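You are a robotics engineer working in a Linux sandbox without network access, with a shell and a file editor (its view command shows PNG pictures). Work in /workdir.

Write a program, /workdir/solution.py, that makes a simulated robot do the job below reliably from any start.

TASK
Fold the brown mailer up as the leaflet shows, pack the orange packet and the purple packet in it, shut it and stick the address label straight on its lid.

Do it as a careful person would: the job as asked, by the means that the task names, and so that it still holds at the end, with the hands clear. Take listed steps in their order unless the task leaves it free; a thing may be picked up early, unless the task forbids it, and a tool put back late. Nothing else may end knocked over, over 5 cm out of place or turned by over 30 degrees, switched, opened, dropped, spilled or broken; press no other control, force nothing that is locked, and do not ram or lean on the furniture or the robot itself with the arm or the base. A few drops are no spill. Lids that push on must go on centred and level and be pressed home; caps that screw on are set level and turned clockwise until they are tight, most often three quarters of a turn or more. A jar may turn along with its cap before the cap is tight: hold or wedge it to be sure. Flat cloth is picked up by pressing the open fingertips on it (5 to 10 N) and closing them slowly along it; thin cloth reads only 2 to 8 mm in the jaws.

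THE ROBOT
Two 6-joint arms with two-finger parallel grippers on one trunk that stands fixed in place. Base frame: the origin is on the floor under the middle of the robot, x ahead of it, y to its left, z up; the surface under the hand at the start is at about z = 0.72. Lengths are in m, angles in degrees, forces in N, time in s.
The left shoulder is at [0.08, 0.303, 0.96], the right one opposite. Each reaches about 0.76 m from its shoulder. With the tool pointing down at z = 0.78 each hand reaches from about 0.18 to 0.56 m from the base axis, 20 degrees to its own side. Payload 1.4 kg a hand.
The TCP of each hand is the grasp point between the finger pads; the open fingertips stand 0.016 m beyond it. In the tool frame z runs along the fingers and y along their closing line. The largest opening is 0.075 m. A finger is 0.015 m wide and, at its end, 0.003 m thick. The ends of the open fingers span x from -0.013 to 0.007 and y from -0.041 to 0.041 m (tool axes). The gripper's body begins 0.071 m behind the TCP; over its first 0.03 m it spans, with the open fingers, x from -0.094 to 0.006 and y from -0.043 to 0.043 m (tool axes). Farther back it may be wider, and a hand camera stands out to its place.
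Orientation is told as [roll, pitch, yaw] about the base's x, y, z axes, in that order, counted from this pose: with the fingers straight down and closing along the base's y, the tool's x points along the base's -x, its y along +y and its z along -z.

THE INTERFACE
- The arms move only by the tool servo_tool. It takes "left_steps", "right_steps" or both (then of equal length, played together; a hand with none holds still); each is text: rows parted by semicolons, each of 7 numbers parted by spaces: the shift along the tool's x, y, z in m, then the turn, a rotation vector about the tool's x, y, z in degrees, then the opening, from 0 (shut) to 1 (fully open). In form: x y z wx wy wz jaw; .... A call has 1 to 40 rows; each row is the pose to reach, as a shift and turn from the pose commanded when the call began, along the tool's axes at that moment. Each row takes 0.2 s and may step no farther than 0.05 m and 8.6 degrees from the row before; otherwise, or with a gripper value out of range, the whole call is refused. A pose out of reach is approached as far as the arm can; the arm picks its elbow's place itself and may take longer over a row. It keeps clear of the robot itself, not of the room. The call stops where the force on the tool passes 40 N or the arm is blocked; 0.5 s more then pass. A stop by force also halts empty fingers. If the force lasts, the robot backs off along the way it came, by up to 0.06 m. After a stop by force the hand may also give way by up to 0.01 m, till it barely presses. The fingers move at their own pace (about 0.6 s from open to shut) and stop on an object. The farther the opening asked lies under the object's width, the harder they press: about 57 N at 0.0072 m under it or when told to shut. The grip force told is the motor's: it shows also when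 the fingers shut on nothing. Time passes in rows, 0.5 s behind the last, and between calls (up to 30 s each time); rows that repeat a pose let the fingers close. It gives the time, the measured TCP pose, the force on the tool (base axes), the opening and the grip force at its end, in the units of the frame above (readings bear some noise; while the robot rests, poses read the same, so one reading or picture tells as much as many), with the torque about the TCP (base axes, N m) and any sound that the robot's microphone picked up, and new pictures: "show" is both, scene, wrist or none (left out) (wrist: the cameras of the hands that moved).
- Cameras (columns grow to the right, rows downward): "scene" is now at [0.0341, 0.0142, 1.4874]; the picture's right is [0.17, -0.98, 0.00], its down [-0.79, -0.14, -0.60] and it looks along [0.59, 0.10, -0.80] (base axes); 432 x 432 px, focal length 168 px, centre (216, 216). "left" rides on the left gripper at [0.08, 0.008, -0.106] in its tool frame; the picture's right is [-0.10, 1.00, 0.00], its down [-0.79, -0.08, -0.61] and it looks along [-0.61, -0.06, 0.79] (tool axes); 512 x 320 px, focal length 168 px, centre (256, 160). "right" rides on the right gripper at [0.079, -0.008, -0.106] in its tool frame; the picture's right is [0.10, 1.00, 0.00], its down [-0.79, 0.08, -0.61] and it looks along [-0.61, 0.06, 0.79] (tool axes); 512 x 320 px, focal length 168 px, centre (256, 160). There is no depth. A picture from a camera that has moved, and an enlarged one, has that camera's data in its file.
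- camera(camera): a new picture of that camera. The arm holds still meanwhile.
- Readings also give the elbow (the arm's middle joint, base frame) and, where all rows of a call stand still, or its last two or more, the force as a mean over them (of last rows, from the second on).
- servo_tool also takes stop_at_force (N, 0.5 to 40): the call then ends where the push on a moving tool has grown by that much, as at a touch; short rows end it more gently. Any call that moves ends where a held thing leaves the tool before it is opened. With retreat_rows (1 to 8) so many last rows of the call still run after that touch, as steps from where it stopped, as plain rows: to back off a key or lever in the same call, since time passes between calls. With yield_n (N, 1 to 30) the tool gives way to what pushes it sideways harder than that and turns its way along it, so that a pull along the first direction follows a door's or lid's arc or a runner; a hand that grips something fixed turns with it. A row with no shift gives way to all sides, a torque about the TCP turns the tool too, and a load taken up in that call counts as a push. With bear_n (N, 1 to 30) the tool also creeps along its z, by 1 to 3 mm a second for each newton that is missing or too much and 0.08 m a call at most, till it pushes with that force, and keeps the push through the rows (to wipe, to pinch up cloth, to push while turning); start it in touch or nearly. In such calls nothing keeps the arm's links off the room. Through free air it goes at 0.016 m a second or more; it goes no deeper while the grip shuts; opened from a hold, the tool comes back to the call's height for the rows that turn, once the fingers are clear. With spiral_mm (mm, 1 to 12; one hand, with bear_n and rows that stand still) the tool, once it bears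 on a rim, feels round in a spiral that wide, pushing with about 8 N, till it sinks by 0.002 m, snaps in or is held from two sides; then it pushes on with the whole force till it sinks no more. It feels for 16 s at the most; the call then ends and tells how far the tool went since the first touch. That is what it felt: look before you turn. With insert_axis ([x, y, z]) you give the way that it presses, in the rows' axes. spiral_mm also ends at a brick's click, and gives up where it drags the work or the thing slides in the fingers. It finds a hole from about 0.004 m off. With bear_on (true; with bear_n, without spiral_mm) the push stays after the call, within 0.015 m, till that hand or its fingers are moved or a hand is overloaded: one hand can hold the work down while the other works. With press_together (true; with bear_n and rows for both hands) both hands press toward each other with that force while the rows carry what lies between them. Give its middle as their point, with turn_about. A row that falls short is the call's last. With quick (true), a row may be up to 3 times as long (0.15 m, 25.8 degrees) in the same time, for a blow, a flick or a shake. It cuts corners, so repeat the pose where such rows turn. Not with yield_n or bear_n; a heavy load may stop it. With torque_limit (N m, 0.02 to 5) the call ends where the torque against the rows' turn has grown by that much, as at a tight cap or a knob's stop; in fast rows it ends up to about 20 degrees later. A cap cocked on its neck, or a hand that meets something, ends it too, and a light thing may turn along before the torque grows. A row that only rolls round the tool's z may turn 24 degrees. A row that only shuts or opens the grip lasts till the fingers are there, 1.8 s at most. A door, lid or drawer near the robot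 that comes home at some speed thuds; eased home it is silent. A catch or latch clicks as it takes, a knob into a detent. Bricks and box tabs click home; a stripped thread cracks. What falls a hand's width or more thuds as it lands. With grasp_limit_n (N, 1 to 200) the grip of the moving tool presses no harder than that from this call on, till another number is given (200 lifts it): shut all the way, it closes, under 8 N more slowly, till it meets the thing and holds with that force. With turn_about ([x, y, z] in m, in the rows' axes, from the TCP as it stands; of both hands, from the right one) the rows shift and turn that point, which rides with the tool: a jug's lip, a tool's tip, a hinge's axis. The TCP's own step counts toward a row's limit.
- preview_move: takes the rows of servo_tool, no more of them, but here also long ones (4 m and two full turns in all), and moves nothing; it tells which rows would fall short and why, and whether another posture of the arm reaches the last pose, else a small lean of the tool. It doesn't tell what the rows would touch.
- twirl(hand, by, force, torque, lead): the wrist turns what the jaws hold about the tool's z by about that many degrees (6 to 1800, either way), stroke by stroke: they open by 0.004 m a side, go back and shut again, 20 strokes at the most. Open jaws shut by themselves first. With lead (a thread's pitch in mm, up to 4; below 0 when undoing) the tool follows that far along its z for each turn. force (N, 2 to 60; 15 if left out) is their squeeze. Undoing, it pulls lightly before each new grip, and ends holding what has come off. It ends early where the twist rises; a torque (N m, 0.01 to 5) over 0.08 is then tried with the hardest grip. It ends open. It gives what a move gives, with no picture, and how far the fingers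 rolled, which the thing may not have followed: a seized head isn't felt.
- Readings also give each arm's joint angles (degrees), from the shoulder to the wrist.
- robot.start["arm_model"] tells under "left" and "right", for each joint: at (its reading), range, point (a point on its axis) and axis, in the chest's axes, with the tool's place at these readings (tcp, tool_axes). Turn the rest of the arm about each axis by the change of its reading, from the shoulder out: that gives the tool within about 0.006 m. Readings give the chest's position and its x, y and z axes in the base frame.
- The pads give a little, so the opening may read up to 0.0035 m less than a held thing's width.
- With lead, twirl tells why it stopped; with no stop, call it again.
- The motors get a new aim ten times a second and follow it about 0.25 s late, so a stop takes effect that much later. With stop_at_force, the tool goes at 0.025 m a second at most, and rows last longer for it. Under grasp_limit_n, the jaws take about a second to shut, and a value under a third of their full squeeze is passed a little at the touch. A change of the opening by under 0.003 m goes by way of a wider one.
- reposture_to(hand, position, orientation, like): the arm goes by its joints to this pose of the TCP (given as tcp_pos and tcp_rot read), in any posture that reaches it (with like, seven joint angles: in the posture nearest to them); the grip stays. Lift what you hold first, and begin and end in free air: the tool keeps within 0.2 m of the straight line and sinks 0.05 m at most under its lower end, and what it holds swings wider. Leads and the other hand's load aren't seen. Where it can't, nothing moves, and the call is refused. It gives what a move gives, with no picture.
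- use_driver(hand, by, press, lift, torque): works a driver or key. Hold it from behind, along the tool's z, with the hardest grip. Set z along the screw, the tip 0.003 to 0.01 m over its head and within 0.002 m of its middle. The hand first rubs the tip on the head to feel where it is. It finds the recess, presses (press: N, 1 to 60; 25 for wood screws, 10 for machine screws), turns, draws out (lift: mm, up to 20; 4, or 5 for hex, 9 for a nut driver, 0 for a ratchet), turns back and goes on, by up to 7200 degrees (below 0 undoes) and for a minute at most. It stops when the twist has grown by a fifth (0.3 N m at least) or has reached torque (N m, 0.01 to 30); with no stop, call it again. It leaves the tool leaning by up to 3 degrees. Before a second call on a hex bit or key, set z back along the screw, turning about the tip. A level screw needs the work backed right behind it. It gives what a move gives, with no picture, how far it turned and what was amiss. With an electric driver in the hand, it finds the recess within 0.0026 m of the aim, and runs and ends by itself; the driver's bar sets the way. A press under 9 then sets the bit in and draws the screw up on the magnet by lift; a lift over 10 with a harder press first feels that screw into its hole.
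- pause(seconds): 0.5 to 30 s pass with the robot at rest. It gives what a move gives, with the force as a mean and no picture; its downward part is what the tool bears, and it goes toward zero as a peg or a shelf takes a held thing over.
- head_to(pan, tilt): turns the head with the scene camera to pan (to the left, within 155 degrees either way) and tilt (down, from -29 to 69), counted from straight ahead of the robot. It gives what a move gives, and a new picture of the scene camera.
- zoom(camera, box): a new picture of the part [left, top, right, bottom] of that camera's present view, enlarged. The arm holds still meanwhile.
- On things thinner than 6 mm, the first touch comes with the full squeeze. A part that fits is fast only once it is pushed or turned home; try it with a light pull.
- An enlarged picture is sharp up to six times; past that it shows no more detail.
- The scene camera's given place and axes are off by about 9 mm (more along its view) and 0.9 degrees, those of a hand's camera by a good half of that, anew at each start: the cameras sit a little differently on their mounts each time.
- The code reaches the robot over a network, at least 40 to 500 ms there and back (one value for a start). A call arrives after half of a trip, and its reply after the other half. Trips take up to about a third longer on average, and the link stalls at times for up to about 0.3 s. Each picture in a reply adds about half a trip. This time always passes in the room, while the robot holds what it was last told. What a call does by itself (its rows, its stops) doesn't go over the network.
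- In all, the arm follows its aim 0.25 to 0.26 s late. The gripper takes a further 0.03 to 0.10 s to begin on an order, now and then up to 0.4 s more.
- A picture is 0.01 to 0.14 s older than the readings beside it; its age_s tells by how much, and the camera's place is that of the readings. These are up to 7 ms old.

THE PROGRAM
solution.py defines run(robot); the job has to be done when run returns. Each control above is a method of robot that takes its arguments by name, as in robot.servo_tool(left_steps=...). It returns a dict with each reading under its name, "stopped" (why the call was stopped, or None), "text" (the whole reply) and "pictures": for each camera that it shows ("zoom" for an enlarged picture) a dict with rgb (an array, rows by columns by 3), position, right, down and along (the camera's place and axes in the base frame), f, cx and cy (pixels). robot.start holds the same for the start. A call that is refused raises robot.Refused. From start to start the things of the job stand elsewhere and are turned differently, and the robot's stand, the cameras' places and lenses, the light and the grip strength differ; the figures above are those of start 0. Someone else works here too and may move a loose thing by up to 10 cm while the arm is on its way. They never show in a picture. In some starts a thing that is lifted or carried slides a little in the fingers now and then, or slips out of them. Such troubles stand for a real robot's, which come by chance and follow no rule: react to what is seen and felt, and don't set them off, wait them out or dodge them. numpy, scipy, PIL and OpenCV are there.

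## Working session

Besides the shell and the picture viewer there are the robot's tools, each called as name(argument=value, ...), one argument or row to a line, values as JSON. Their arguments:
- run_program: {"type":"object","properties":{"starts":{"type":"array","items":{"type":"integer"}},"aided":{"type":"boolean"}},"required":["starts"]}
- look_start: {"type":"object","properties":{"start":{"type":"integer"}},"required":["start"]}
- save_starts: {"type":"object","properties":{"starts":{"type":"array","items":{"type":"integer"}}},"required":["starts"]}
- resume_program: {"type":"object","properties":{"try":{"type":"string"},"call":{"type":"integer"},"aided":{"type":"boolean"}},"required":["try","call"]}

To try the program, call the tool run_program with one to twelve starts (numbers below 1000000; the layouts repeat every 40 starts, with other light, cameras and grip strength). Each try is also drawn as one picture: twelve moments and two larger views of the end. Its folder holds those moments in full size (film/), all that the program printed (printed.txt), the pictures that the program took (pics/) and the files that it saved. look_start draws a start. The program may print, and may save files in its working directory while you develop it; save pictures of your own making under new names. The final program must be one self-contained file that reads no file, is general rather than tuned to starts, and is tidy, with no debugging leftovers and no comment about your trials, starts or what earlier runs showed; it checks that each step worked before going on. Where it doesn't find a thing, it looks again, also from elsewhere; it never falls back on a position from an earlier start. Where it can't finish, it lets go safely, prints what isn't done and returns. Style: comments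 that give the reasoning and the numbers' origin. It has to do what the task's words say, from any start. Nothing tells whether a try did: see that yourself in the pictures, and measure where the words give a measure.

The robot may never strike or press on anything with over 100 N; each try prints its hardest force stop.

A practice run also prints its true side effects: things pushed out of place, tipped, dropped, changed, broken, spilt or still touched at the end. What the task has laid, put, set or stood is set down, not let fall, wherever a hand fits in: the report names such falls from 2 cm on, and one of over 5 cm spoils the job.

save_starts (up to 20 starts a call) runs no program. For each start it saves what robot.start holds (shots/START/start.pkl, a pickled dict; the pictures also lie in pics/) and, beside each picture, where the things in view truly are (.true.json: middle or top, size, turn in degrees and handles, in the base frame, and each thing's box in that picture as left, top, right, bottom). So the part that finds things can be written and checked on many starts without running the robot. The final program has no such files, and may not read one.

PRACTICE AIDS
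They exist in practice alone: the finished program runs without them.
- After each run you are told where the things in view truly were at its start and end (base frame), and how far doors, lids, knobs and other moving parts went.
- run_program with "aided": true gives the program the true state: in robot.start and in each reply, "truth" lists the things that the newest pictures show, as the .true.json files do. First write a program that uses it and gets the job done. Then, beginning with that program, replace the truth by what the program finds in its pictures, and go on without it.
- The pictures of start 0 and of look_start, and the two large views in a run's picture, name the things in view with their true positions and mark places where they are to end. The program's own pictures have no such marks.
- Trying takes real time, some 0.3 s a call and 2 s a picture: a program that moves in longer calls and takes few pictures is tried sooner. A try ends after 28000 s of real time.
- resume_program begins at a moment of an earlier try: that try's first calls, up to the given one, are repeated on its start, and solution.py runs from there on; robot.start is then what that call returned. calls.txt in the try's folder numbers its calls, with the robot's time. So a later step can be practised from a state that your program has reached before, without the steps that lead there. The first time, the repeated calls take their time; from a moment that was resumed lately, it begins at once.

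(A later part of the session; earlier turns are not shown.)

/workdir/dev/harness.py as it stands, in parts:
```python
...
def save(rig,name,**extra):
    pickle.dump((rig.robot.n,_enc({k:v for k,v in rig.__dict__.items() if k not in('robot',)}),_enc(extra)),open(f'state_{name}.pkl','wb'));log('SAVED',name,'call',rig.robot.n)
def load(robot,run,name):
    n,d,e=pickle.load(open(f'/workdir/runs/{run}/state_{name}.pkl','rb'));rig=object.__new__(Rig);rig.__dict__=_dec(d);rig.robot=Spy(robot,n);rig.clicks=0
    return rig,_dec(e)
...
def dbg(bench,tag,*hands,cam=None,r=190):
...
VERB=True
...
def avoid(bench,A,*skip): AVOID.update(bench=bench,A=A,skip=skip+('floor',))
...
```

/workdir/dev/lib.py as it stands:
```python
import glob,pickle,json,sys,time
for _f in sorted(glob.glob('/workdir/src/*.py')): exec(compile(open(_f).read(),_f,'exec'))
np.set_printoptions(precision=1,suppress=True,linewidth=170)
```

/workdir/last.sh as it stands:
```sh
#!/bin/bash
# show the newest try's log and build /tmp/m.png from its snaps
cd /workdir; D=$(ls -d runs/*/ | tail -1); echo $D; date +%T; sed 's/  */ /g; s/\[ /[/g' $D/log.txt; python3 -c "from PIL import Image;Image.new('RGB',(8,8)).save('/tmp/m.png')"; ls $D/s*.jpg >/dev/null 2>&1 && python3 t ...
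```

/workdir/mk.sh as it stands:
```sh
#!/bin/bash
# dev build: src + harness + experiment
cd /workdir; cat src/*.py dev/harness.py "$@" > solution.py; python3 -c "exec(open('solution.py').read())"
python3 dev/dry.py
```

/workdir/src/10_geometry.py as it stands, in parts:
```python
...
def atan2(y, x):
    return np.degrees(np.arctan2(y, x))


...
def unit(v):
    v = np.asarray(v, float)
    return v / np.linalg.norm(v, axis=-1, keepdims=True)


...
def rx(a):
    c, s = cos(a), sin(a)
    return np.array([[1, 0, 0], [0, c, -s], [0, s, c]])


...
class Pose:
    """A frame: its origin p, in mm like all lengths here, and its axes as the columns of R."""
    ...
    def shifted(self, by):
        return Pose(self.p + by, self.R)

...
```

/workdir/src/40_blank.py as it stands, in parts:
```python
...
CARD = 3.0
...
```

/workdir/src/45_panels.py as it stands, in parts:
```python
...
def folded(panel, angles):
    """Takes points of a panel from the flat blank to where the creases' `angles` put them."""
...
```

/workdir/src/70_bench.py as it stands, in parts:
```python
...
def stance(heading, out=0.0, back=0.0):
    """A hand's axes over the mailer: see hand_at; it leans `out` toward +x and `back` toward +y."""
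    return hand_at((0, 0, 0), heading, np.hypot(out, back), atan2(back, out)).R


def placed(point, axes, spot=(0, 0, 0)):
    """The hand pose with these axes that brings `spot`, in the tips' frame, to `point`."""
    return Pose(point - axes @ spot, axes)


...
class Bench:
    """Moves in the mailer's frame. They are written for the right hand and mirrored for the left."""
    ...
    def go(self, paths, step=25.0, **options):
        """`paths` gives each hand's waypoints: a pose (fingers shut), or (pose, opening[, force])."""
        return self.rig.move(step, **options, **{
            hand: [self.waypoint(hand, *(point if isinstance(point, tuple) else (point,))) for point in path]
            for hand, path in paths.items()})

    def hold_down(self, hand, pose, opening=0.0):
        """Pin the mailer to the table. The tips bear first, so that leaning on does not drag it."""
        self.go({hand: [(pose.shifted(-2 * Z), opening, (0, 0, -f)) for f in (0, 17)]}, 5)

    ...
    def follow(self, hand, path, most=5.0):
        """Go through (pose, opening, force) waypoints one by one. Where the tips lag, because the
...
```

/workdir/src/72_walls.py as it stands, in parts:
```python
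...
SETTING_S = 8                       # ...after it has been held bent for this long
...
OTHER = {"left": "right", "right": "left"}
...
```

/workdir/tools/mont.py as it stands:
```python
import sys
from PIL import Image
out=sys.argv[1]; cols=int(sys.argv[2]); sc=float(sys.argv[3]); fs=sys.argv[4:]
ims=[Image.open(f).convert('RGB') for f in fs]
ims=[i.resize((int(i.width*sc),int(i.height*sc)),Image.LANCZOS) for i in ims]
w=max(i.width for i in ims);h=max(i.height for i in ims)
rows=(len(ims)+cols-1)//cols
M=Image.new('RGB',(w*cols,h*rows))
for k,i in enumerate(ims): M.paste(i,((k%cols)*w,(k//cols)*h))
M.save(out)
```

```bash
cd /workdir && cat src/20_kinematics.py src/45_panels.py src/72_walls.py src/74_ears.py src/76_sides.py
```

```text
# -------------------------------------------------------------- kinematics
# Link lengths are those of robot.start["arm_model"]. Hand poses are those of the
# fingertips, 16 mm beyond the TCP, since all folding is done with the tips.

TCP_TO_TIP = Pose((0, 0, 16))
WRIST_TO_TIP = np.array([44.0, 0, 182.3])
TOOL_AT_ZERO = np.array([[0, 0, 1], [0, 1, 0], [-1, 0, 0.0]])
FINGERS_DOWN = np.diag([-1.0, 1, -1])
UPPER_ARM, FOREARM, FOREARM_RISE = 264.0, np.hypot(245, 60), atan2(60, 245)
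JOINT_LOW = np.array([-140, -88, -72, -88, -88, -118])
JOINT_HIGH = np.array([140, 118, 85, 88, 88, 118])
SIDE = {"left": 1, "right": -1}


def arm_base(hand):
    return np.array([60.0, 300 * SIDE[hand], 960])


def forward(hand, q):
    """Tip pose for six joint angles (counted alike for both arms)."""
    pitch = q[1] + q[2] + q[3]
    wrist = (20 * X + ry(q[1]) @ (0, 0, UPPER_ARM) + ry(q[1] + q[2]) @ (245, 0, 60)
             + ry(pitch) @ (74, 0, 0))
    R = rz(q[0]) @ ry(pitch) @ rz(q[4]) @ rx(q[5]) @ TOOL_AT_ZERO
    return Pose(arm_base(hand) + rz(q[0]) @ wrist + R @ WRIST_TO_TIP, R)


def inverse(hand, tip):
    """Joint angles, elbow up, for a tip pose. Beyond reach the elbow comes out past its limit."""
    wrist = tip.p - tip.R @ WRIST_TO_TIP - arm_base(hand)
    pan = atan2(wrist[1], wrist[0])
    M = rz(-pan) @ tip.R @ TOOL_AT_ZERO.T
    pitch = 90 + wrap(atan2(-M[2, 0], M[0, 0]) - 90)
    sway = np.degrees(np.arcsin(np.clip(M[1, 0], -1, 1)))
    roll = atan2(-M[1, 2], M[1, 1])
    out, _, up = rz(-pan) @ wrist - 20 * X - ry(pitch) @ (74, 0, 0)
    bend = np.degrees(np.arccos(np.clip(
        (out ** 2 + up ** 2 - UPPER_ARM ** 2 - FOREARM ** 2) / (2 * UPPER_ARM * FOREARM), -1, 1)))
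    shoulder = atan2(out, up) - atan2(FOREARM * sin(bend), UPPER_ARM + FOREARM * cos(bend))
    elbow = bend - 90 + FOREARM_RISE
    return np.array([pan, shoulder, elbow, pitch - shoulder - elbow, sway, roll])


def joint_room(hand, tip):
    """Degrees that the joint nearest its limit has left; negative when out of reach."""
    q = inverse(hand, tip)
    return min((q - JOINT_LOW).min(), (JOINT_HIGH - q).min())


JOINT_STIFFNESS = np.array([220, 220, 220, 15, 15, 10.0])      # N m per radian, measured by pushing


def levers(hand, q):
    """How far the tips move for each joint's turn, in mm per radian."""
    here = forward(hand, q).p
    return np.array([forward(hand, q + nudge).p - here for nudge in 0.01 * np.eye(6)]) / np.radians(0.01)


def give(hand, tip):
    """The matrix that takes a force on the tips to the way they yield, in mm per N."""
    arms = levers(hand, inverse(hand, tip))
    return arms.T / JOINT_STIFFNESS @ arms * MM


def pushing(hand, tip, force):
    """The pose to command so that the soft joints leave the tips at `tip`, pushing with `force` N."""
    q = inverse(hand, tip)
    return forward(hand, q + np.degrees(levers(hand, q) @ force * MM / JOINT_STIFFNESS))


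# Every panel of the right half or the middle: its parent, a point of its crease on the flat
# blank, and the direction (degrees from x) in which it lies from that crease.
CREASES = {"front": ("floor", (0, -52.5), -90), "back": ("floor", (0, 52.5), 90),
           "lid": ("back", (0, 107.2), 90), "tuck": ("lid", (0, 209.2), 90),
           "front ear": ("front", (80, 0), 0), "back ear": ("back", (80, 0), 0), "wing": ("lid", (72, 0), 0),
           "outer": ("floor", (83.2, 0), 0), "top": ("outer", (138.2, 0), 0), "inner": ("top", (145.1, 0), 0)}


def folded(panel, angles):
    """Takes points of a panel from the flat blank to where the creases' `angles` put them."""
    if panel == "floor":
        return Pose()
    parent, point, direction = CREASES[panel]
    hinge = np.array([*point, CARD / 2])
    R = turn(angles.get(panel, 0) * np.array([sin(direction), -cos(direction), 0]))
    return folded(parent, angles) @ Pose(hinge - R @ hinge, R)


# ------------------------------------------------------ front and back walls

KEPT = 0.58                         # the share of its bend that a crease keeps...
SETTING_S = 8                       # ...after it has been held bent for this long
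OVERBEND = 151
OTHER = {"left": "right", "right": "left"}


def pinch_up(bench, hand, pin, axes, span, lean):
    """Bend a flat panel up with one hand: one finger pins the card at `pin`, the other closes on the
    panel's edge `span` away, and the hand rocks back on the first finger. `axes(lean)` is its stance."""
    def rocked(angle, width):
        return placed((*pin, CARD), axes(angle), (0, side * width / 2, 0))

    side = np.sign((axes(0) - axes(10))[2, 1])
    press = (0, 0, -14)
    wide = min(span + 9, FULL_OPENING)
    start = rocked(-3, wide)
    bench.go({hand: [(start.shifted(z * Z), wide) for z in (30, 8)]})
    bench.go({hand: [(start.shifted(-2 * Z), wide), (start.shifted(-2 * Z), wide, press)]}, 5)
    bench.go({hand: [(rocked(-3, span), span - 20, press)]}, rest=3, grasp_limit_n=14)
    dbg(bench, "shut", hand)
    bench.go({hand: [(rocked(a, span - a / 10), span - 20, press) for a in np.linspace(-3, lean, 6)[1:]]})
    dbg(bench, "leant", hand)
    end = rocked(lean / 2, span)
    bench.go({hand: [(end, span - 20, press), (end, wide), (end, wide), (rocked(lean / 3, wide).shifted(10 * Z), wide)]})
    dbg(bench, "off", hand)


def raise_front_wall(bench, hand):
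    for lean in (24, 33):
        pinch_up(bench, hand, (50, -42), lambda lean: stance(180, 8, lean), 65, lean)
        relocate(bench)

    def on_wall(angle):
        depth = np.interp(angle, (18, 55, 105), (18, 14, 13))
        wall, axes = folded("front", {"front": angle}), stance(180, 28, np.interp(angle, (60, 105), (-14, 0)))
        if angle < 102:
            return placed(wall @ (40, -107.2, 0), axes, flank(-1, depth))
        return placed(wall @ (40, depth - 107.2, 0), axes, flank(-1, 0))

    holder, held = OTHER[hand], Pose((50, 30, CARD), stance(180, 40, -5))
    start = on_wall(18).shifted(-12 * Y)
    bench.go({hand: [start.shifted(50 * Z)]}, grasp_limit_n=200)
    bench.go({holder: [(held.shifted(z * Z), 36) for z in (60, 10)], hand: [start.shifted(50 * Z), start]})
    bench.hold_down(holder, held, 36)
    path = [(on_wall(a), 0, 3 * np.array((0, sin(max(a, 80)), cos(max(a, 80))))) for a in range(18, 145, 14)]
    bench.go({hand: path[:-2]}, 8)
    dbg(bench, "116", hand)
    bench.follow(hand, path[-2:])
    bench.rig.reply = bench.rig.robot.pause(seconds=SETTING_S)
    dbg(bench, "140", hand, holder, cam=hand)
    bench.go({hand: [on_wall(120), on_wall(95), on_wall(70), on_wall(70).shifted(50 * Z)]})
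    bench.go({holder: [(held, 36), (held.shifted(70 * Z), 36)]})
    dbg(bench, "off", cam=hand)


def raise_back_wall(bench, hand):
    """Lift the lid by its far edge, and swing it on until the back wall's crease has set upright."""
    holder, held = OTHER[hand], Pose((40, -12, CARD), stance(195, 16, -2))

    def on_edge(angle, depth, clear=0.0, sag=0.0):
        wing = folded("wing", {"back": angle, "lid": sag})
        axes = stance(*blend(angle, {0: (70, -5, -30), 8: (70, -5, -30), 22: (75, 0, -42), 32: (78, 5, -42), 55: (80, 10, -30), 100: (85, 12, -5)}))
        if angle > 90:
            return placed(wing @ (86, 198 - depth, -clear), axes, front_edge(0))
        return placed(wing @ (86, 198 + clear, 0), axes, front_edge(depth))

    start = on_edge(0, 0, 8)
    bench.go({holder: [held.shifted(70 * Z), held.shifted(12 * Z)], hand: [start.shifted(70 * Z), start.shifted(12 * Z)]})
    bench.hold_down(holder, held)
    way = np.array((-0.34, -0.94, 0))
    for _ in range(3):
        bench.go({hand: [start.shifted(12 * Z)]})
        level = bench.feel_edge(hand, on_edge(0, 0), 8 * way)
        bench.go({hand: [(on_edge(a, 0, sag=min(a, 15)).shifted(level), 0, f * way)
                         for a, f in ((0, 8), (8, 8), (16, 7), (24, 6), (32, 5), (42, 4), (52, 3))]}, 12, rest=10)
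        dbg(bench, "50", hand, cam=hand)
        bench.go({hand: [on_edge(50, 0, 15), on_edge(30, 0, 20)]})
        dbg(bench, "let go", hand, cam=hand)
        if DRY or LASTA["B"] > 15:
            break
    aside = Pose((152, 0, CARD), stance(180, 42, 0))
    bench.go({holder: [held, held.shifted(70 * Z), (aside.shifted(70 * Z), 60), (aside.shifted(10 * Z), 60)]})
    bench.hold_down(holder, aside, 60)
    dbg(bench, "seat", hand, cam="scene")
    relocate(bench)
    rest = 27 if DRY else LASTA["B"]
    bench.go({hand: [on_edge(rest, 30, 12), on_edge(rest, 30)]}, 15)
    bench.go({hand: [(on_edge(a, np.interp(a, (rest, 90), (30, 22)), sag=7), 0, (0, -1.5, 0))
                     for a in np.linspace(rest, 140, 10)]}, 8)
    bench.rig.reply = bench.rig.robot.pause(seconds=SETTING_S)
    dbg(bench, "138", hand, holder, cam="scene")
    bench.go({hand: [on_edge(a, 22) for a in (125, 110, 95, 80, 70)] + [on_edge(70, 0).shifted(60 * X)]})
    bench.go({holder: [(aside, 60), (aside.shifted(70 * Z), 60)]})
    dbg(bench, "off", hand, cam="scene")


def overbend(bench, hand, wall, start):
    """Push a half-raised wall over until it lies at OVERBEND, where its ears have to bend back."""
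    side = 1 if wall == "back" else -1

    def on_wall(angle):
        if side > 0:
            axes, spot = stance(*blend(angle, {60: (90, 45, 22), 90: (90, 45, 10), 130: (90, 25, -5)})), front_edge(0)
        else:
            axes, spot = stance(180, 24, -10), flank(-1, 0) + front_edge(0)
        return placed(folded(wall, {wall: angle}) @ (55, side * 97, 0), axes, spot)

    first = on_wall(start)
    bench.go({hand: [first.shifted((90, 30, 50) if side > 0 else 60 * Z), first]})
    bench.go({hand: [(on_wall(a), 0, 3 * np.array((0, -side * sin(a), cos(a)))) for a in range(80, 140, 14)]}, 8)
    goal, force = on_wall(OVERBEND), 7.0
    for _ in range(8):
        bench.go({hand: [(goal, 0, force * np.array((0, -0.3 * side, -0.95)))]}, 8, rest=5)
        lag = (bench.tip(hand) @ front_edge(0) - goal @ front_edge(0))[2]
        dbg(bench, f"{force:.0f} lag {lag:.1f}", hand, cam="truth")
        if lag < 0.7 or force >= 30:
            break
        force = min(force + max(lag, 2), 30)
    bench.rig.reply = bench.rig.robot.pause(seconds=SETTING_S)
    dbg(bench, "held", hand, cam="scene")
    bench.go({hand: [on_wall(a) for a in (130, 110, 90, 70)] + [first.shifted((90, 30, 50) if side > 0 else 60 * Z)]}, 15)
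    dbg(bench, "off", hand, cam="truth")


def right_walls(bench, hand):
    """Nudge the front and back walls upright: a crease stays wherever it is left a little under its set."""
    front = [Pose((68, y, z), stance(180, 35, -12)) for y, z in ((-95, 110), (-95, 42), (-57, 42))]
    bench.go({hand: front[:2]})
    bench.go({hand: [(front[2], 0, 2 * Y), (front[2], 0, 2 * Y), front[1]]}, 8)
    back = [Pose((x, y, 125), stance(85, 25, -5)) for x, y in ((150, 0), (150, 120), (100, 120), (100, 42))]
    bench.go({hand: [front[0], *back[:3]]})
    bench.go({hand: [(back[3], 0, -2 * Y), (back[3], 0, -2 * Y), back[2]]}, 12)
    bench.go({hand: back[1::-1]})
    dbg(bench, "righted", hand, cam="truth")


# -------------------------------------------------------------------- ears

# Strokes that turn an ear in: by its angle, the stance in which only the fingertips touch the card.
EAR_STROKES = {
    1: [{-40: (90, 45, 10), 0: (90, 45, 10), 40: (88, 50, 5), 70: (82, 56, -8), 110: (80, 60, -16)},
        {25: (180, 42, -26), 90: (180, 42, -26), 154: (190, 42, -20)}],
    -1: [{-40: (180, 20, -24), 0: (180, 20, -24), 45: (180, 38, -14), 90: (165, 44, -10), 154: (145, 46, -4)}]}


def turn_ear(bench, hand, side):
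    """`side` is 1 for the back ear, -1 for the front one."""
    def on_ear(angle, force=0.0):
        along, inward = np.array([(cos(angle), -side * sin(angle), 0), (-sin(angle), -side * cos(angle), 0)])
        height = np.interp(angle, (40, 75, 140), (8, 20, 15))
        return Pose((80, side * 52.5, height) + 36 * along - 5 * inward, stance(*blend(angle, stroke))), 0, force * inward

    for stroke in EAR_STROKES[side]:
        first, last = min(stroke), max(stroke)
        start = on_ear(first)[0]
        bench.go({hand: [start.shifted((50, -30 * side, 40)), start.shifted((35, 0, 5)), start]})
        bench.go({hand: [on_ear(a, 3 if a < 60 else 2) for a in range(first + 25, last, 18)]}, 8)
        bench.follow(hand, [on_ear(last, 2)])
        bench.rig.reply = bench.rig.robot.pause(seconds=SETTING_S if last > 150 else 2)
        dbg(bench, "most", hand, cam="truth")
        end = on_ear(0.45 * last - 10)[0]
        bench.go({hand: [on_ear(a * last) for a in (0.85, 0.7, 0.55)] + [end, end.shifted((50, 0, 50))]}, 15)
    dbg(bench, "off", hand, cam="truth")


# -------------------------------------------------------------- side walls

def side_panel(outer, bend):
    """The inner wall's pose; `bend` is that of the two creases at the wall's top together."""
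    top = min(0.8 * bend, 80)
    return folded("inner", {"outer": outer, "top": top, "inner": bend - top})


def raise_side(bench, hand):
    def on_edge(outer, bend, clear=0.0):
        axes = stance(90, np.interp(outer + bend, (0, 50), (-3, -32)), -20)
        return placed(side_panel(outer, bend) @ (197.7 + clear, 0, 0), axes, flank(1, 0))

    def astride(bend, depth, opening, clear=0.0):
        """The outer finger's pad on the free edge, `depth` up from its tip."""
        return placed(side_panel(0, bend) @ (197.7 + clear, 0, 0), stance(90, 0, -20), (0, -opening / 2, -depth)), opening

    for _ in range(5):
        bench.go({hand: [on_edge(0, 0, 9).shifted(z * Z) for z in (50, 12)]})
        level = bench.feel_edge(hand, on_edge(0, 0), -5 * X)
        bench.go({hand: [(on_edge(o, b).shifted(level), 0, -f * X) for o, b, f in (
            (0, 0, 5.5), (3, 10, 5.5), (6, 20, 5.5), (8, 30, 7), (8, 45, 7), (8, 58, 5))]}, 10, rest=10)
        dbg(bench, "stroke", hand, cam="truth")
        if DRY or np.linalg.norm(bench.rig.tip(hand).p - bench.rig.aim(hand).p) > 5:
            break
    bench.go({hand: [on_edge(8, 58, 15), astride(40, 0, 50, 25), astride(18, 14, 70, 10)]})
    bench.go({hand: [(*astride(b, 14, w), -2 * X) for b, w in ((18, 66), (32, 60), (46, 50), (60, 40), (75, 26))]
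              + [astride(90, 20, 10)]}, 8)

    def gripping(outer, bend):
        return placed(side_panel(outer, bend) @ (197.7, 0, CARD / 2), stance(90, 90 - outer - bend, -20 - outer / 9), (0, 0, -depth))

    depth = 20
    bench.go({hand: [gripping(0, 90)]}, rest=3)
    dbg(bench, "gripped", hand, cam="truth")
    bench.go({hand: [gripping(0, 90).shifted(-12 * Z)]}, 6)
    depth += gripping(0, 90).p[2] - bench.tip(hand).p[2] - 2 if not DRY else 4
    dbg(bench, f"felt {depth:.1f}", hand, cam="truth")
    assert DRY or LASTA.get("Rt", 0) + LASTA.get("Ri", 0) > 60
    bench.go({hand: [(gripping(o, 90 - 0.88 * o), 0, 3 * np.array((-sin(o), 0, cos(o)))) for o in range(15, 91, 15)]}, 8, rest=15)
    dbg(bench, "up", hand, cam="truth")
    end = gripping(45, 45)
    bench.go({hand: [gripping(68, 32), end, (end, 20), (end, 20), (end.shifted(35 * Z), 20)]}, 12)
    dbg(bench, "let go", hand, cam="truth")


def roll_side(bench, hand):
    def on_inner(outer, bend, depth, out=0.0, opening=0.0):
        """The inner finger's tip on the inner wall's outer face, `depth` from its free edge."""
        side = np.interp(outer + bend, (150, 210), (3.3, 0))
        return placed(side_panel(outer, bend) @ (197.7 - depth, -12, 0), stance(90, out, -33), (0, opening / 2 + side, 0))

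    start = on_inner(45, 45, 10, 12).shifted(25 * X)
    bench.go({hand: [start.shifted(35 * Z), start]})
    bench.go({hand: [(on_inner(o, b, 10, out, w), w, (-2, 0, 0)) for o, b, out, w in (
        (45, 45, 12, 0), (70, 54, 12, 25), (85, 66, 18, 58), (90, 84, 24, 74))]}, 12)
    dbg(bench, "over", hand, cam="truth")
    bench.go({hand: [(on_inner(90, b, 10, out, w), w) for b, out, w in ((90, 24, 60), (110, 17, 53), (135, 9, 43), (150, 4, 33))]}, 8)
    dbg(bench, "150", hand, cam="truth")
    _, y, z = bench.tip(hand).p
    def home(w):
        return Pose((84.7 - w / 2, y, z - 3), stance(90, 0, -33))
    bench.go({hand: [(home(24), 24)]}, 8, rest=15)
    bench.go({hand: [(home(10), 0)]}, 8, rest=3)
    dbg(bench, "pinched", hand, cam="truth")
    _, y, z = bench.tip(hand).p
    def inner_only(out, w):
        return placed((74.8, y, z), stance(90, out, -33), (0, w / 2, 0))
    bench.go({hand: [(inner_only(out, w), w, (f, 0, -f)) for out, w, f in ((0, 9, 2), (-2, 16, 4), (-4, 24, 4))]}, 5, rest=2)
    dbg(bench, "inner", hand, cam="truth")
    for f in (7, 11):
        bench.go({hand: [(inner_only(-4, 24), 24, (0.6 * f, 0, -f))]}, 5, rest=2)
        dbg(bench, f"down {f}", hand, cam="truth")
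    bench.go({hand: [(home(10), 30), (home(10), 30), (home(10).shifted(70 * Z), 30)]})
    dbg(bench, "off", hand, cam=hand)
```

```bash
cd /workdir && cat dev/design.py dev/dry.py dev/cardmodel.py dev/handmodel.py; ls runs/085_start1 runs/085_start1/film; ls shots/1 shots/1/pics
```

```text
exec(open('/workdir/dev/lib.py').read());exec(open('/workdir/dev/handmodel.py').read())
exec(open('/workdir/dev/cardmodel.py').read())
BOXES=[on_table(x,y,-90) for x,y in((380,0),(335,50),(335,-50),(415,60),(415,-60))]
def check(P,A,boxes=BOXES,tip=14,skip=()):
    """P: hand->(pose in mailer frame, opening). Worst margins."""
    r={}
    def upd(k,v):
        v=v if isinstance(v,tuple) else (v,)
        r[k]=min(r.get(k,(999,)),v)
    for i,B in enumerate(boxes):
        parts={h:arm_parts(h,B@T,op) for h,(T,op) in P.items()}
        for h,(T,op) in P.items():
            q=inverse(h,B@T);m=np.minimum(q-JOINT_LOW,JOINT_HIGH-q);upd('q'+h[0],(m.min(),int(m.argmin()),i))
            a=np.vstack(list(parts[h].values()));upd('bar',np.linalg.norm(np.maximum(0,np.c_[a[:,0]-166,abs(a[:,2]-802)-53]),axis=1).min())
            if i==0:
                a=B.inverse()@a;a=a[(T.inverse()@a)[:,2]<-tip];upd('card'+h[0],card_gap(a,A,skip));upd('table',a[:,2].min())
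        if len(P)==2 and i in(0,1): upd('hands',gap(*parts.values()))
    return r
def show(tag,r): print(tag,' '.join(f"{k}={v[0]:.0f}{'/'+','.join(map(str,v[1:])) if len(v)>1 else ''}" for k,v in r.items()))
def draw(P,A,tag='',B=BOXES[0],views=((0,90),(0,0),(90,0))):
    ims=[];S=split(A)
    for az,el in views:
        V=(rz(az)@rx(90-el)).T;im=np.full((330,400,3),255,'u1');f=lambda p:np.rint((p-(0,20,110 if el<80 else 0))@V.T[:,:2]*(.9,-.9)+(200,190)).astype('i4')
        for k in POLY:
            for s in('R' if k in MID else 'LR'):
                cv2.polylines(im,[f((folded(k,S[s])@np.c_[POLY[k],np.full(len(POLY[k]),1.5)])*((-1,1,1) if s=='L' else 1))],True,(0,90,160),1)
        for h,(T,op) in P.items():
            for k,a in arm_parts(h,B@T,op).items():
                u=f(B.inverse()@a);u=u[(u>=0).all(1)&(u<(400,330)).all(1)];im[u[:,1],u[:,0]]=(255,0,0) if h=='left' else(0,0,220)
        cv2.putText(im,tag,(3,14),0,.5,(0,0,0),1);ims.append(im)
    return np.hstack(ims)
def worst(rs,W=dict(hands=.7,bar=1,table=3)):
    v=np.array([x[0]*W.get(k,1) for r in rs for k,x in r.items()]);return -3*np.log(np.exp(-np.clip(v,-200,200)/3).sum())
def opt(fn,x0,sig,lo=None,hi=None,n=14,it=14,seed=0):
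    """fn(x)->list of check results"""
    g=np.random.default_rng(seed);m=np.array(x0,float);s=np.array(sig,float);best=(worst(fn(m)),m)
    for _ in range(it):
        c=m+s*g.standard_normal((n,len(m)));c=np.clip(c,lo,hi) if lo is not None else c
        v=np.array([worst(fn(x)) for x in c]);o=np.argsort(-v)
        if v[o[0]]>best[0]: best=(v[o[0]],c[o[0]])
        e=np.vstack([c[o[:n//4]],best[1]]);s=.6*s+.4*np.sqrt(((e-m)**2).mean(0));m=e.mean(0)
    print('best',round(best[0],1),best[1].round());[show('  ',r) for r in fn(best[1])];return best[1]
def H(p,hd,lx,ly): return hand_at(p,hd,np.hypot(lx,ly),atan2(ly,lx))
def quick(T,As,boxes,op=0,tip=12,skip=()):
    """margins of a right-hand pose: (card, joints, table, bar)"""
    f=finger_pts(op);a=T@np.vstack([f[f[:,2]<-tip],BODY,CAM]);d=-(T.inverse()@a)[:,2];w=np.interp(d,(12,60),(3,1))
    c=999
    for A in As:
        S=split(A)
        for k in POLY:
            if k in skip: continue
            q=folded(k,S['R']).inverse()@a;ij=np.clip(np.rint(q[:,:2]*2+700).astype(int),0,1399)
            c=min(c,((np.hypot(SDF[k][ij[:,1],ij[:,0]],q[:,2]-1.5)-1.5)*w).min())
    return c,min(joint_room('right',B@T) for B in boxes),a[d>60,2].min(),min(np.linalg.norm(np.maximum(0,np.c_[b[:,0]-166,abs(b[:,2]-802)-53]),axis=1).min() for b in(B@a for B in boxes))
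def dp(keys,axes,fn,jump):
    from scipy.ndimage import maximum_filter
    from multiprocessing import Pool
    import itertools
    G=list(itertools.product(*axes));sh=[len(a) for a in axes]
    with Pool() as p: V=[np.array(p.starmap(fn,[(k,g) for g in G])).reshape(sh+[-1]) for k in keys]
    S=[-np.exp(-np.clip(v,-50,99)/4).sum(-1) for v in V];acc=[S[0]]
    for s in S[1:]: acc.append(s+maximum_filter(acc[-1],[2*j+1 for j in jump],mode='nearest'))
    i=np.unravel_index(acc[-1].argmax(),sh);out=[]
    for n in range(len(keys)-1,-1,-1):
        out.append((keys[n],[int(a[j]) for a,j in zip(axes,i)],V[n][i].round().astype(int)))
        if n:
            sl=tuple(slice(max(0,j-k),j+k+1) for j,k in zip(i,jump));m=acc[n-1][sl];i=tuple(s.start+j for s,j in zip(sl,np.unravel_index(m.argmax(),m.shape)))
    for o in out[::-1]: print(*o)
# ideal dry run of solution.py: reports hand-hand gaps, joint room, keep-out
import os,sys;os.chdir('/tmp')
exec(compile(open('/workdir/solution.py').read(),'/workdir/solution.py','exec'));exec(open('/workdir/dev/handmodel.py').read())
exec(open('/workdir/dev/cardmodel.py').read())
def where(): return [f'{f.name}:{f.line[:70]}' for f in traceback.extract_stack() if f.filename.endswith('solution.py') and f.name not in('move','go','send','play')][-1]
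def _dsend(s,rows,o):
    w={}
    for i in range(len(next(iter(rows.values())))):
        for h,p in rows.items(): s.arms[h].command=p[i][0];s.arms[h].opening=p[i][1]
        parts={h:arm_parts(h,s.aim(h),round(s.arms[h].opening)) for h in HANDS};g=gap(*parts.values())
        if g[0]<12: w['hands']=min(w.get('hands',(99,)),(round(g[0]),*g[1:],i))
        for h in rows:
            q=inverse(h,rows[h][i][0]);m=np.minimum(q-JOINT_LOW,JOINT_HIGH-q);a=np.vstack(list(parts[h].values()))
            if m.min()<5: w[h]=min(w.get(h,(99,)),(round(m.min()),'joint',int(m.argmin()),i))
            b=np.linalg.norm(np.maximum(0,np.c_[a[:,0]-166,abs(a[:,2]-802)-53]),axis=1).min()
            if AVOID:
                c=card_gap(AVOID['bench'].box.inverse()@a,AVOID['A'],AVOID['skip'])
                if c[0]<6: w['card'+h[0]]=min(w.get('card'+h[0],(99,)),(round(c[0]),c[1],i))
            if b<8: w['bar']=(h,i)
            if min(parts[h][k][:,2].min() for k in parts[h] if k!='finger')<725: w['table']=(h,i)
    if w: print(w,where())
Rig.send=_dsend;Rig.read=lambda s,h:s.arms[h].command;Rig.width=lambda s,h:s.arms[h].opening
pushing=lambda h,t,f:t;dbg=snap=say=log=save=keep=relocate=lambda *a,**k:None
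_fe=Bench.feel_edge;Bench.feel_edge=lambda *a,**k:0*_fe(*a,**k)
class FR:
    start={};Refused=Exception
    def __getattr__(s,k): return lambda **kw:{}
DRY=True
try: main(FR());print('dry done')
except Exception as e: print('dry stop',repr(e),traceback.extract_tb(e.__traceback__)[-1].line)
def _r(x0,x1,y0,y1): return [(x0,y0),(x1,y0),(x1,y1),(x0,y1)]
EAR=[(80,55.7),(127.8,59),(127.8,90),(102,103.7),(80,105.2)]
POLY={'floor':_r(-83,83,-52.5,52.5),'front':_r(-80,80,-107.2,-52.5),'back':_r(-80,80,52.5,107.2),'lid':_r(-72,72,107.2,209.2),
 'tuck':[(-67,209.2),(67,209.2),(67,236),(61,251),(45,257.7),(-45,257.7),(-61,251),(-67,236)],'back ear':EAR,'front ear':[(x,-y) for x,y in EAR],
 'wing':[(72,110),(85,114),(98,124),(111,138),(117.5,153),(117.5,186),(72,202.5)],'outer':_r(83.2,138.2,-54,54),'top':_r(138.2,145.1,-50,50),'inner':[(145.1,-50),(197.7,-47),(200.7,-37),(200.7,37),(197.7,47),(145.1,50)]}
SDF={}
for k,P in POLY.items():
    m=np.ones((1400,1400),'u1');cv2.fillPoly(m,[np.rint(np.array(P)*2+700).astype('i4')],0);SDF[k]=cv2.distanceTransform(m,cv2.DIST_L2,5)/2
MID=('floor','front','back','lid','tuck')
def split(A):
    """keys may be prefixed 'L ' or 'R '"""
    return {s:{**{k:v for k,v in A.items() if k[1]!=' '},**{k[2:]:v for k,v in A.items() if k[:2]==s+' '}} for s in 'LR'}
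def card_gap(pts,A,skip=()):
    out=(999,'');S=split(A)
    for k in POLY:
        for s in('R' if k in MID else 'LR'):
            n=k if k in MID else s+' '+k
            if n in skip or k in skip: continue
            q=folded(k,S[s]).inverse()@(pts*((-1,1,1) if s=='L' else 1));ij=np.clip(np.rint(q[:,:2]*2+700).astype(int),0,1399)
            out=min(out,(np.hypot(SDF[k][ij[:,1],ij[:,0]],q[:,2]-1.5).min()-1.5,n))
    return out
# offline: point clouds of the hand for clearance checks
from scipy.spatial import cKDTree
def _box(lo,hi,s=11):
    g=np.stack(np.meshgrid(*[np.linspace(a,b,max(2,int((b-a)/s)+1)) for a,b in zip(lo,hi)]),-1).reshape(-1,3)
    return g[((g==lo)|(g==hi)).any(1)]
def _cyl(a,b,r):
    a=np.array(a,float);b=np.array(b,float);d=unit(b-a);u=unit(np.cross(d,(.3,.5,.81)));v=np.cross(d,u)
    return np.array([a+(b-a)*t+r*(u*cos(k)+v*sin(k)) for t in np.linspace(0,1,int(np.linalg.norm(b-a)/16)+2) for k in range(0,360,30)]+[a,b])
import functools
@functools.cache
def finger_pts(op):
    P=[]
    for z in np.linspace(0,-80,21):
        x1=np.interp(-z,[0,80],[6,8]);x0=np.interp(-z,[0,42,66,80],[-6,-50,-92,-92]);y0=op/2-z*.05;y1=op/2+np.interp(-z,[0,26,60,80],[3.3,8.6,25,30])
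        for x in np.linspace(x0,x1,int((x1-x0)/12)+2):
            for y in(y0,y1,-y0,-y1):P.append((x,y,z))
    return np.array(P)
BODY=np.vstack([_box((-94,-43,-100),(6,43,-83)),_cyl((-44,0,-100),(-44,0,-205),30),_box((-94,-15,-122),(-70,15,-100))])
CAM=np.vstack([_box((74,-18,-148),(102,18,-120)),_cyl((-14,0,-137),(80,0,-137),5)])
def arm_parts(h,T,op=0):
    q=inverse(h,T);b=arm_base(h);R=rz(q[0]);e=b+R@(20*X+ry(q[1])@(0,0,264));Rf=R@ry(q[1]+q[2]);w=e+Rf@(245,0,60);Rw=R@ry(q[1]+q[2]+q[3])
    return dict(finger=T@finger_pts(op),body=T@BODY,cam=T@CAM,fore=_cyl(e+Rf@(40,0,55),w,32),w4=Pose(w,Rw)@_cyl((0,-35,0),(0,35,0),30),w5=Pose(w,Rw)@_cyl((74,0,30),(74,0,88),30))
def gap(A,B):
    a,b=np.vstack(list(A.values())),np.vstack(list(B.values()));d,j=cKDTree(a).query(b,distance_upper_bound=70);i=d.argmin()
    if not np.isfinite(d[i]): return (70,)
    nm=lambda P,i:list(P)[np.searchsorted(np.cumsum([len(v) for v in P.values()]),i,'right')]
    return d[i],nm(A,j[i]),nm(B,i)
runs/085_start1:
calls.txt
film
film.png
log.txt
pics
printed.txt
s01.jpg
s01.pkl
s02.jpg
s02.pkl
s03.jpg
s03.pkl
s04.jpg
s04.pkl
s05.jpg
s05.pkl
s06.jpg
s06.pkl
s07.jpg
s07.pkl
s08.jpg
s08.pkl
s09.jpg
s09.pkl
s10.jpg
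s10.pkl
s11.jpg
s11.pkl
s12.jpg
s12.pkl
s13.jpg
s13.pkl
s14.jpg
s14.pkl
s15.jpg
s15.pkl
solution.py
state_packed.pkl
state_tuck.pkl

runs/085_start1/film:
00_726s.png
01_726s.png
02_771s.png
03_771s.png
04_771s.png
05_814s.png
06_814s.png
07_858s.png
08_858s.png
09_858s.png
10_877s.png
11_877s.png
shots/1:
pics
start.pkl

shots/1/pics:
000_left.json
000_left.png
000_left.true.json
000_right.json
000_right.png
000_right.true.json
000_scene.json
000_scene.png
000_scene.true.json
```

```bash
cd /workdir && cat > src/85_lid.py <<'EOF'
# ----------------------------------------------------------------- the lid

FENCE_OPENING = 66


def fence():
    """The way to where the open fingers stand behind the back wall, the lower one on the table."""
    stand = placed((48, 57, 0), stance(90, 45, 7), (6, -FENCE_OPENING / 2 - 3.3, 0))
    way = [Pose((190, 0, 110), stance(110, 45, -10)), stand.shifted((115, 16, 30)), stand.shifted((0, 12, 12)), stand.shifted(8 * Z)]
    return [(pose, FENCE_OPENING) for pose in way], stand


def crease_lid(bench, hand, lid):
    """Break the tuck flap's crease and the lid's, in one grip on the flap."""
    def gripping(angle, tuck=0.0, depth=30):
        flap = folded("tuck", lid | {"lid": angle, "tuck": tuck})
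        return Pose(flap @ (0, 257.7 - depth, CARD / 2), flap.R @ rx(-90) @ stance(180, 34, 0))

    up = lid["lid"]
    way, stand = fence()
    bench.go({OTHER[hand]: way})
    bench.hold_down(OTHER[hand], stand, FENCE_OPENING)
    bench.go({hand: [(gripping(up, 0, -15).shifted((80, -70, 0)), 40), (gripping(up, 0, -15).shifted(30 * X), 40), (gripping(up), 40)]})
    bench.go({hand: [gripping(up)]}, rest=3)
    dbg(bench, "grip", hand, OTHER[hand], cam="scene")
    bench.go({hand: [(gripping(5, a).shifted(3 * Y), 0, (0, 2, -4)) for a in range(11, 72, 15)]}, 8, rest=20)
    dbg(bench, "tuck", hand, OTHER[hand], cam=hand)
    bench.go({hand: [(gripping(a, 74 - a).shifted(3 * Y), 0, (0, 1, -4)) for a in range(15, 66, 10)]}, 10, rest=25)
    dbg(bench, "lid", hand, cam=hand)
    bench.go({hand: [(gripping(a, 74 - a).shifted(3 * Y), 0, (0, 1, -1)) for a in (55, 45, 36)]}, 12)
    dbg(bench, "up", hand, cam=hand)

    def folding(tuck, clear=0.0, lean=None):
        angles = lid | {"lid": 36, "tuck": tuck}
        edge = folded("tuck", angles) @ (-12, 257.7, 0) + 3 * Y
        spans = folded("lid", angles) @ [(-12, y, -np.interp(tuck, (90, 140), (6, 0))) for y in range(147, 209)] + 3 * Y - edge
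        span = spans[np.argmax(np.linalg.norm(spans, axis=1) < np.hypot(74, 12))]
        opening = np.sqrt(span @ span - 12 ** 2)
        lean = -atan2(span[2], span[1]) - atan2(12, opening) if lean is None else lean
        push = unit(folded("lid", angles) @ (-12, 107.2, 0) - edge) * np.interp(tuck, (40, 55, 110, 150), (0, 7, 6, 0))
        return placed(edge, rx(-lean) @ stance(180, 34, 0), (0, opening / 2 - clear, -12)), opening, push

    bench.go({hand: [(gripping(36, 38).shifted(3 * Y), 16), (gripping(36, 38, 12).shifted(3 * Y), 16)]
              + [folding(38, 8, lean) for lean in (-60, -35, -10, None)]}, 12)
    dbg(bench, "round", hand, cam=hand)
    for tuck in (45, 60, 75, 90, 105, 120, 135, 150, 165):
        bench.follow(hand, [folding(tuck)])
        dbg(bench, f"{tuck}", hand, OTHER[hand], cam=hand)
    bench.rig.reply = bench.rig.robot.pause(seconds=SETTING_S)
    bench.go({hand: [folding(tuck)[:2] for tuck in (145, 125, 105)] + [folding(90, 6)[:2], (folding(90, 6)[0].shifted((0, -20, 60)), 74)]}, 12)
    dbg(bench, "off", hand, cam=hand)


EOF
cat > dev/e2.py <<'EOF'


def main(robot):
    global VERB;VERB=False
    rig,e=load(robot,'085_start1','packed');bench=Bench(rig,e['B'])
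    A={'front':90,'back':85,'lid':2,'front ear':90,'back ear':90,'outer':90,'top':90,'inner':90,'wing':96}
    avoid(bench,A,'tuck');lid={'back':85,'lid':2}
    crease_lid(bench,'right',lid)
    save(rig,'tuck',B=bench.box)
EOF
./mk.sh dev/e2.py
```

```text
{'cardl': (1, 'lid', 21)} crease_lid:bench.go({OTHER[hand]: way})
{'cardl': (2, 'back', 0)} hold_down:self.go({hand: [(pose.shifted(-2 * Z), opening, (0, 0, -f)) for f in (
{'right': (1, 'joint', 3, 10)} crease_lid:bench.go({hand: [(gripping(a, 74 - a).shifted(3 * Y), 0, (0, 1, -4)) f
{'right': (1, 'joint', 3, 0)} crease_lid:bench.go({hand: [(gripping(a, 74 - a).shifted(3 * Y), 0, (0, 1, -1)) f
{'cardr': (4, 'lid', 18)} crease_lid:bench.go({hand: [(gripping(36, 38).shifted(3 * Y), 16), (gripping(36, 
{'cardr': (1, 'lid', 0)} follow:self.go({hand: [(pose, opening, force + extra)]}, 10)
{'cardr': (1, 'lid', 0)} follow:self.go({hand: [(pose, opening, force + extra)]}, 10)
{'cardr': (3, 'lid', 0)} follow:self.go({hand: [(pose, opening, force + extra)]}, 10)
{'cardr': (-1, 'lid', 0)} follow:self.go({hand: [(pose, opening, force + extra)]}, 10)
{'cardr': (-1, 'lid', 0)} follow:self.go({hand: [(pose, opening, force + extra)]}, 10)
{'cardr': (-1, 'lid', 0)} follow:self.go({hand: [(pose, opening, force + extra)]}, 10)
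{'cardr': (-1, 'lid', 0)} follow:self.go({hand: [(pose, opening, force + extra)]}, 10)
{'cardr': (-1, 'lid', 1)} crease_lid:bench.go({hand: [folding(tuck)[:2] for tuck in (145, 125, 105)] + [fol
dry done
```

resume_program(
  try="085_start1",
  call=367,
  aided=true,
)

```text
start 1: the program ran to its end; ended at 880 s after 48 calls; force stops 0; side effects: none; picture: runs/086_start1/film.png
truly, at the start (base frame, m): brown mailer middle [0.414, -0.024, 0.721], turned -91.0 degrees; orange packet middle [0.505, 0.259, 0.728], turned 54.0 degrees; brown mailer inside top [0.418, -0.024, 0.723], turned -91.0 degrees; purple packet middle [0.601, 0.2, 0.728], turned 85.0 degrees; address label middle [0.459, -0.368, 0.795], turned -84.0 degrees; brown mailer right front ear middle [0.333, -0.125, 0.721], turned to -0.0 degrees (shut 90.0, open 0.0); pin cap middle [0.38, 0.535, 0.738], turned -47.0 degrees; brown mailer right wall top middle [0.412, -0.166, 0.721], turned to 0.0 degrees (shut 90.0, open 0.0); brown mailer right outer wall middle [0.412, -0.135, 0.721], turned to -0.0 degrees (shut 90.0, open 0.0); brown mailer right inner wall middle [0.411, -0.196, 0.721], turned to 0.0 degrees (shut 90.0, open 0.0); brown mailer front wall middle [0.334, -0.023, 0.721], turned to 0.0 degrees (shut 90.0, open 0.0); wooden hub middle [0.39, 0.615, 0.746], turned -118.0 degrees; axle cap middle [0.445, 0.534, 0.742], turned 81.0 degrees; brown mailer right back ear middle [0.491, -0.128, 0.721], turned to 0.0 degrees (shut 90.0, open 0.0); bobbin cradle middle [0.465, 0.58, 0.73], turned -90.0 degrees; brown mailer back wall middle [0.494, -0.025, 0.721], turned to -0.0 degrees (shut 90.0, open 0.0)
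truly, at the end (base frame, m): brown mailer middle [0.372, -0.01, 0.721], turned -80.0 degrees; orange packet middle [0.378, -0.01, 0.731], turned -81.0 degrees; brown mailer inside top [0.376, -0.009, 0.723], turned -80.0 degrees; purple packet middle [0.384, -0.015, 0.747], turned 100.0 degrees; address label middle [0.459, -0.368, 0.795], turned -84.0 degrees; brown mailer back wall middle [0.425, -0.001, 0.749], turned to 89.1 degrees (shut 90.0, open 0.0); brown mailer tuck flap middle [0.358, -0.013, 0.852], turned to 97.5 degrees (shut 90.0, open 0.0); brown mailer left inner wall middle [0.359, 0.065, 0.751], turned to 99.0 degrees (shut 90.0, open 0.0); brown mailer left outer wall middle [0.358, 0.072, 0.749], turned to 89.6 degrees (shut 90.0, open 0.0); brown mailer lid middle [0.401, -0.005, 0.821], turned to 29.3 degrees (shut 90.0, open 0.0); brown mailer left wall top middle [0.358, 0.069, 0.777], turned to 80.2 degrees (shut 90.0, open 0.0); brown mailer left lid wing middle [0.371, 0.061, 0.813], turned to 95.3 degrees (shut 90.0, open 0.0); brown mailer right lid wing middle [0.396, -0.077, 0.813], turned to 96.5 degrees (shut 90.0, open 0.0); brown mailer front wall middle [0.32, -0.02, 0.749], turned to 88.3 degrees (shut 90.0, open 0.0); brown mailer right inner wall middle [0.386, -0.085, 0.75], turned to 96.4 degrees (shut 90.0, open 0.0); brown mailer right wall top middle [0.387, -0.089, 0.777], turned to 82.8 degrees (shut 90.0, open 0.0)
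truly, parts that move: brown mailer right front ear turns from 90 (shut) to 0 (open) degrees: -0 at the start, -0 to 89.4 on the way, 89.4 at the end; brown mailer right wall top turns from 90 (shut) to 0 (open) degrees: 0 at the start, 0 to 82.8 on the way, 82.8 at the end; brown mailer right outer wall turns from 90 (shut) to 0 (open) degrees: -0 at the start, -0 to 89.5 on the way, 89.5 at the end; brown mailer right inner wall turns from 90 (shut) to 0 (open) degrees: 0 at the start, 0 to 96.4 on the way, 96.4 at the end; brown mailer front wall turns from 90 (shut) to 0 (open) degrees: 0 at the start, 0 to 88.5 on the way, 88.3 at the end; brown mailer right back ear turns from 90 (shut) to 0 (open) degrees: 0 at the start, 0 to 89.4 on the way, 89.4 at the end; brown mailer back wall turns from 90 (shut) to 0 (open) degrees: -0 at the start, -0 to 89.2 on the way, 89.1 at the end; brown mailer left lid wing turns from 90 (shut) to 0 (open) degrees: 95.5 at the start, 95.3 to 95.5 on the way, 95.3 at the end
```

```bash
cd /workdir && ./last.sh 4 0.75
```

```text
runs/086_start1/
21:42:13
#372 t814 grip d[-0 -1 0] B=85 F=88 Lbe=89 Li=99 Lid=3 Lo=90 Lt=80 Lw=96 Ri=96 Rt=83 Rw=97 Tk=-2 |r [1.2 61.9 169. ] e[1 -2 -7] F[1 -5 0] w2.1 |l [25.1 62.5 17.4] e[-23 2 33] F[0 0 20] w64.9
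#374 t821 tuck d[1 -0 1] tilt2 Lfe=89 Lid=9 Rbe=89 Tk=68 |r [3. 43.2 160.2] e[-3 5 15] F[-1 0 5] w2.1 |l [25.1 62.5 17.4] e[-23 2 33] F[0 0 20] w64.9
 ! limit right 26 of 37
#376 t830 lid d[0 1 1] B=89 Lid=62 Rfe=89 Tk=6 |r [1.9 -48.4 110.8] e[-3 2 14] F[0 0 4] w2.3
#378 t833 up d[-0 4 2] tilt3 Lid=39 Ro=90 Tk=32 |r [1.6 -11.8 145. ] e[0 -2 -2] F[-1 -2 1] w1.8
#380 t838 round d[-0 3 2] Lid=36 Tk=26 |r [-17.3 -15.9 137. ] e[1 -2 -6] F[3 -7 1] w73.7
#384 t842 45 d[-1 3 1] tilt3 Tk=38 |r [-19.1 -6.4 134.3] e[1 -14 -5] F[-1 -2 2] w74.1 |l [24.9 62.7 17.4] e[-24 2 33] F[0 1 19] w64.9
#388 t845 60 d[-1 3 1] tilt4 Lid=33 Tk=53 |r [-18.1 -1.2 124.4] e[1 -14 -5] F[2 -7 1] w74.1 |l [24.9 62.9 17.5] e[-24 2 33] F[0 1 20] w65.0
#392 t849 75 d[-1 3 1] tilt4 Tk=67 |r [-18.2 0.7 115.5] e[1 -14 -7] F[-1 2 1] w74.1 |l [24.9 63. 17.5] e[-24 3 33] F[0 1 19] w65.0
#396 t853 90 d[-1 3 1] tilt4 Lid=31 Tk=85 |r [-18.3 6.4 105.5] e[1 -11 -7] F[-1 3 1] w74.0 |l [24.7 63.1 17.5] e[-24 3 33] F[0 0 20] w65.0
#400 t857 105 d[-1 3 1] tilt4 Tk=100 |r [-18.5 12.2 93.5] e[1 -10 -7] F[1 -2 0] w74.0 |l [24.7 63.1 17.5] e[-24 3 33] F[0 1 20] w65.0
#404 t861 120 d[-0 4 1] tilt4 Lid=29 Tk=115 |r [-18.1 17.1 90.5] e[2 -5 -7] F[1 -3 -1] w60.0 |l [24.7 63.1 17.5] e[-24 3 33] F[0 1 20] w64.9
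#408 t864 135 d[-0 0 1] tilt4 Lid=26 Tk=130 |r [-19.1 20.8 87.8] e[-1 2 -4] F[2 -3 0] w46.2 |l [24.7 63.1 17.5] e[-24 3 33] F[1 2 20] w64.9
#410 t866 150 d[-0 -1 0] tilt6 Lid=28 Tk=141 |r [-19.3 28.1 87.2] e[-1 3 -2] F[-1 6 2] w31.4 |l [24.7 63.1 17.5] e[-24 3 33] F[0 2 19] w65.0
#412 t867 165 d[-0 -1 1] tilt5 Lid=29 Tk=158 |r [-18.9 32.2 87.3] e[0 1 -3] F[-2 4 1] w18.3 |l [24.7 63.1 17.5] e[-24 3 33] F[1 2 19] w65.0
#415 t880 off d[-0 -2 -1] Tk=98 |r [-17.7 -25. 161.2] e[1 -1 -8] F[-1 3 -2] w73.1
SAVED tuck call 415
```

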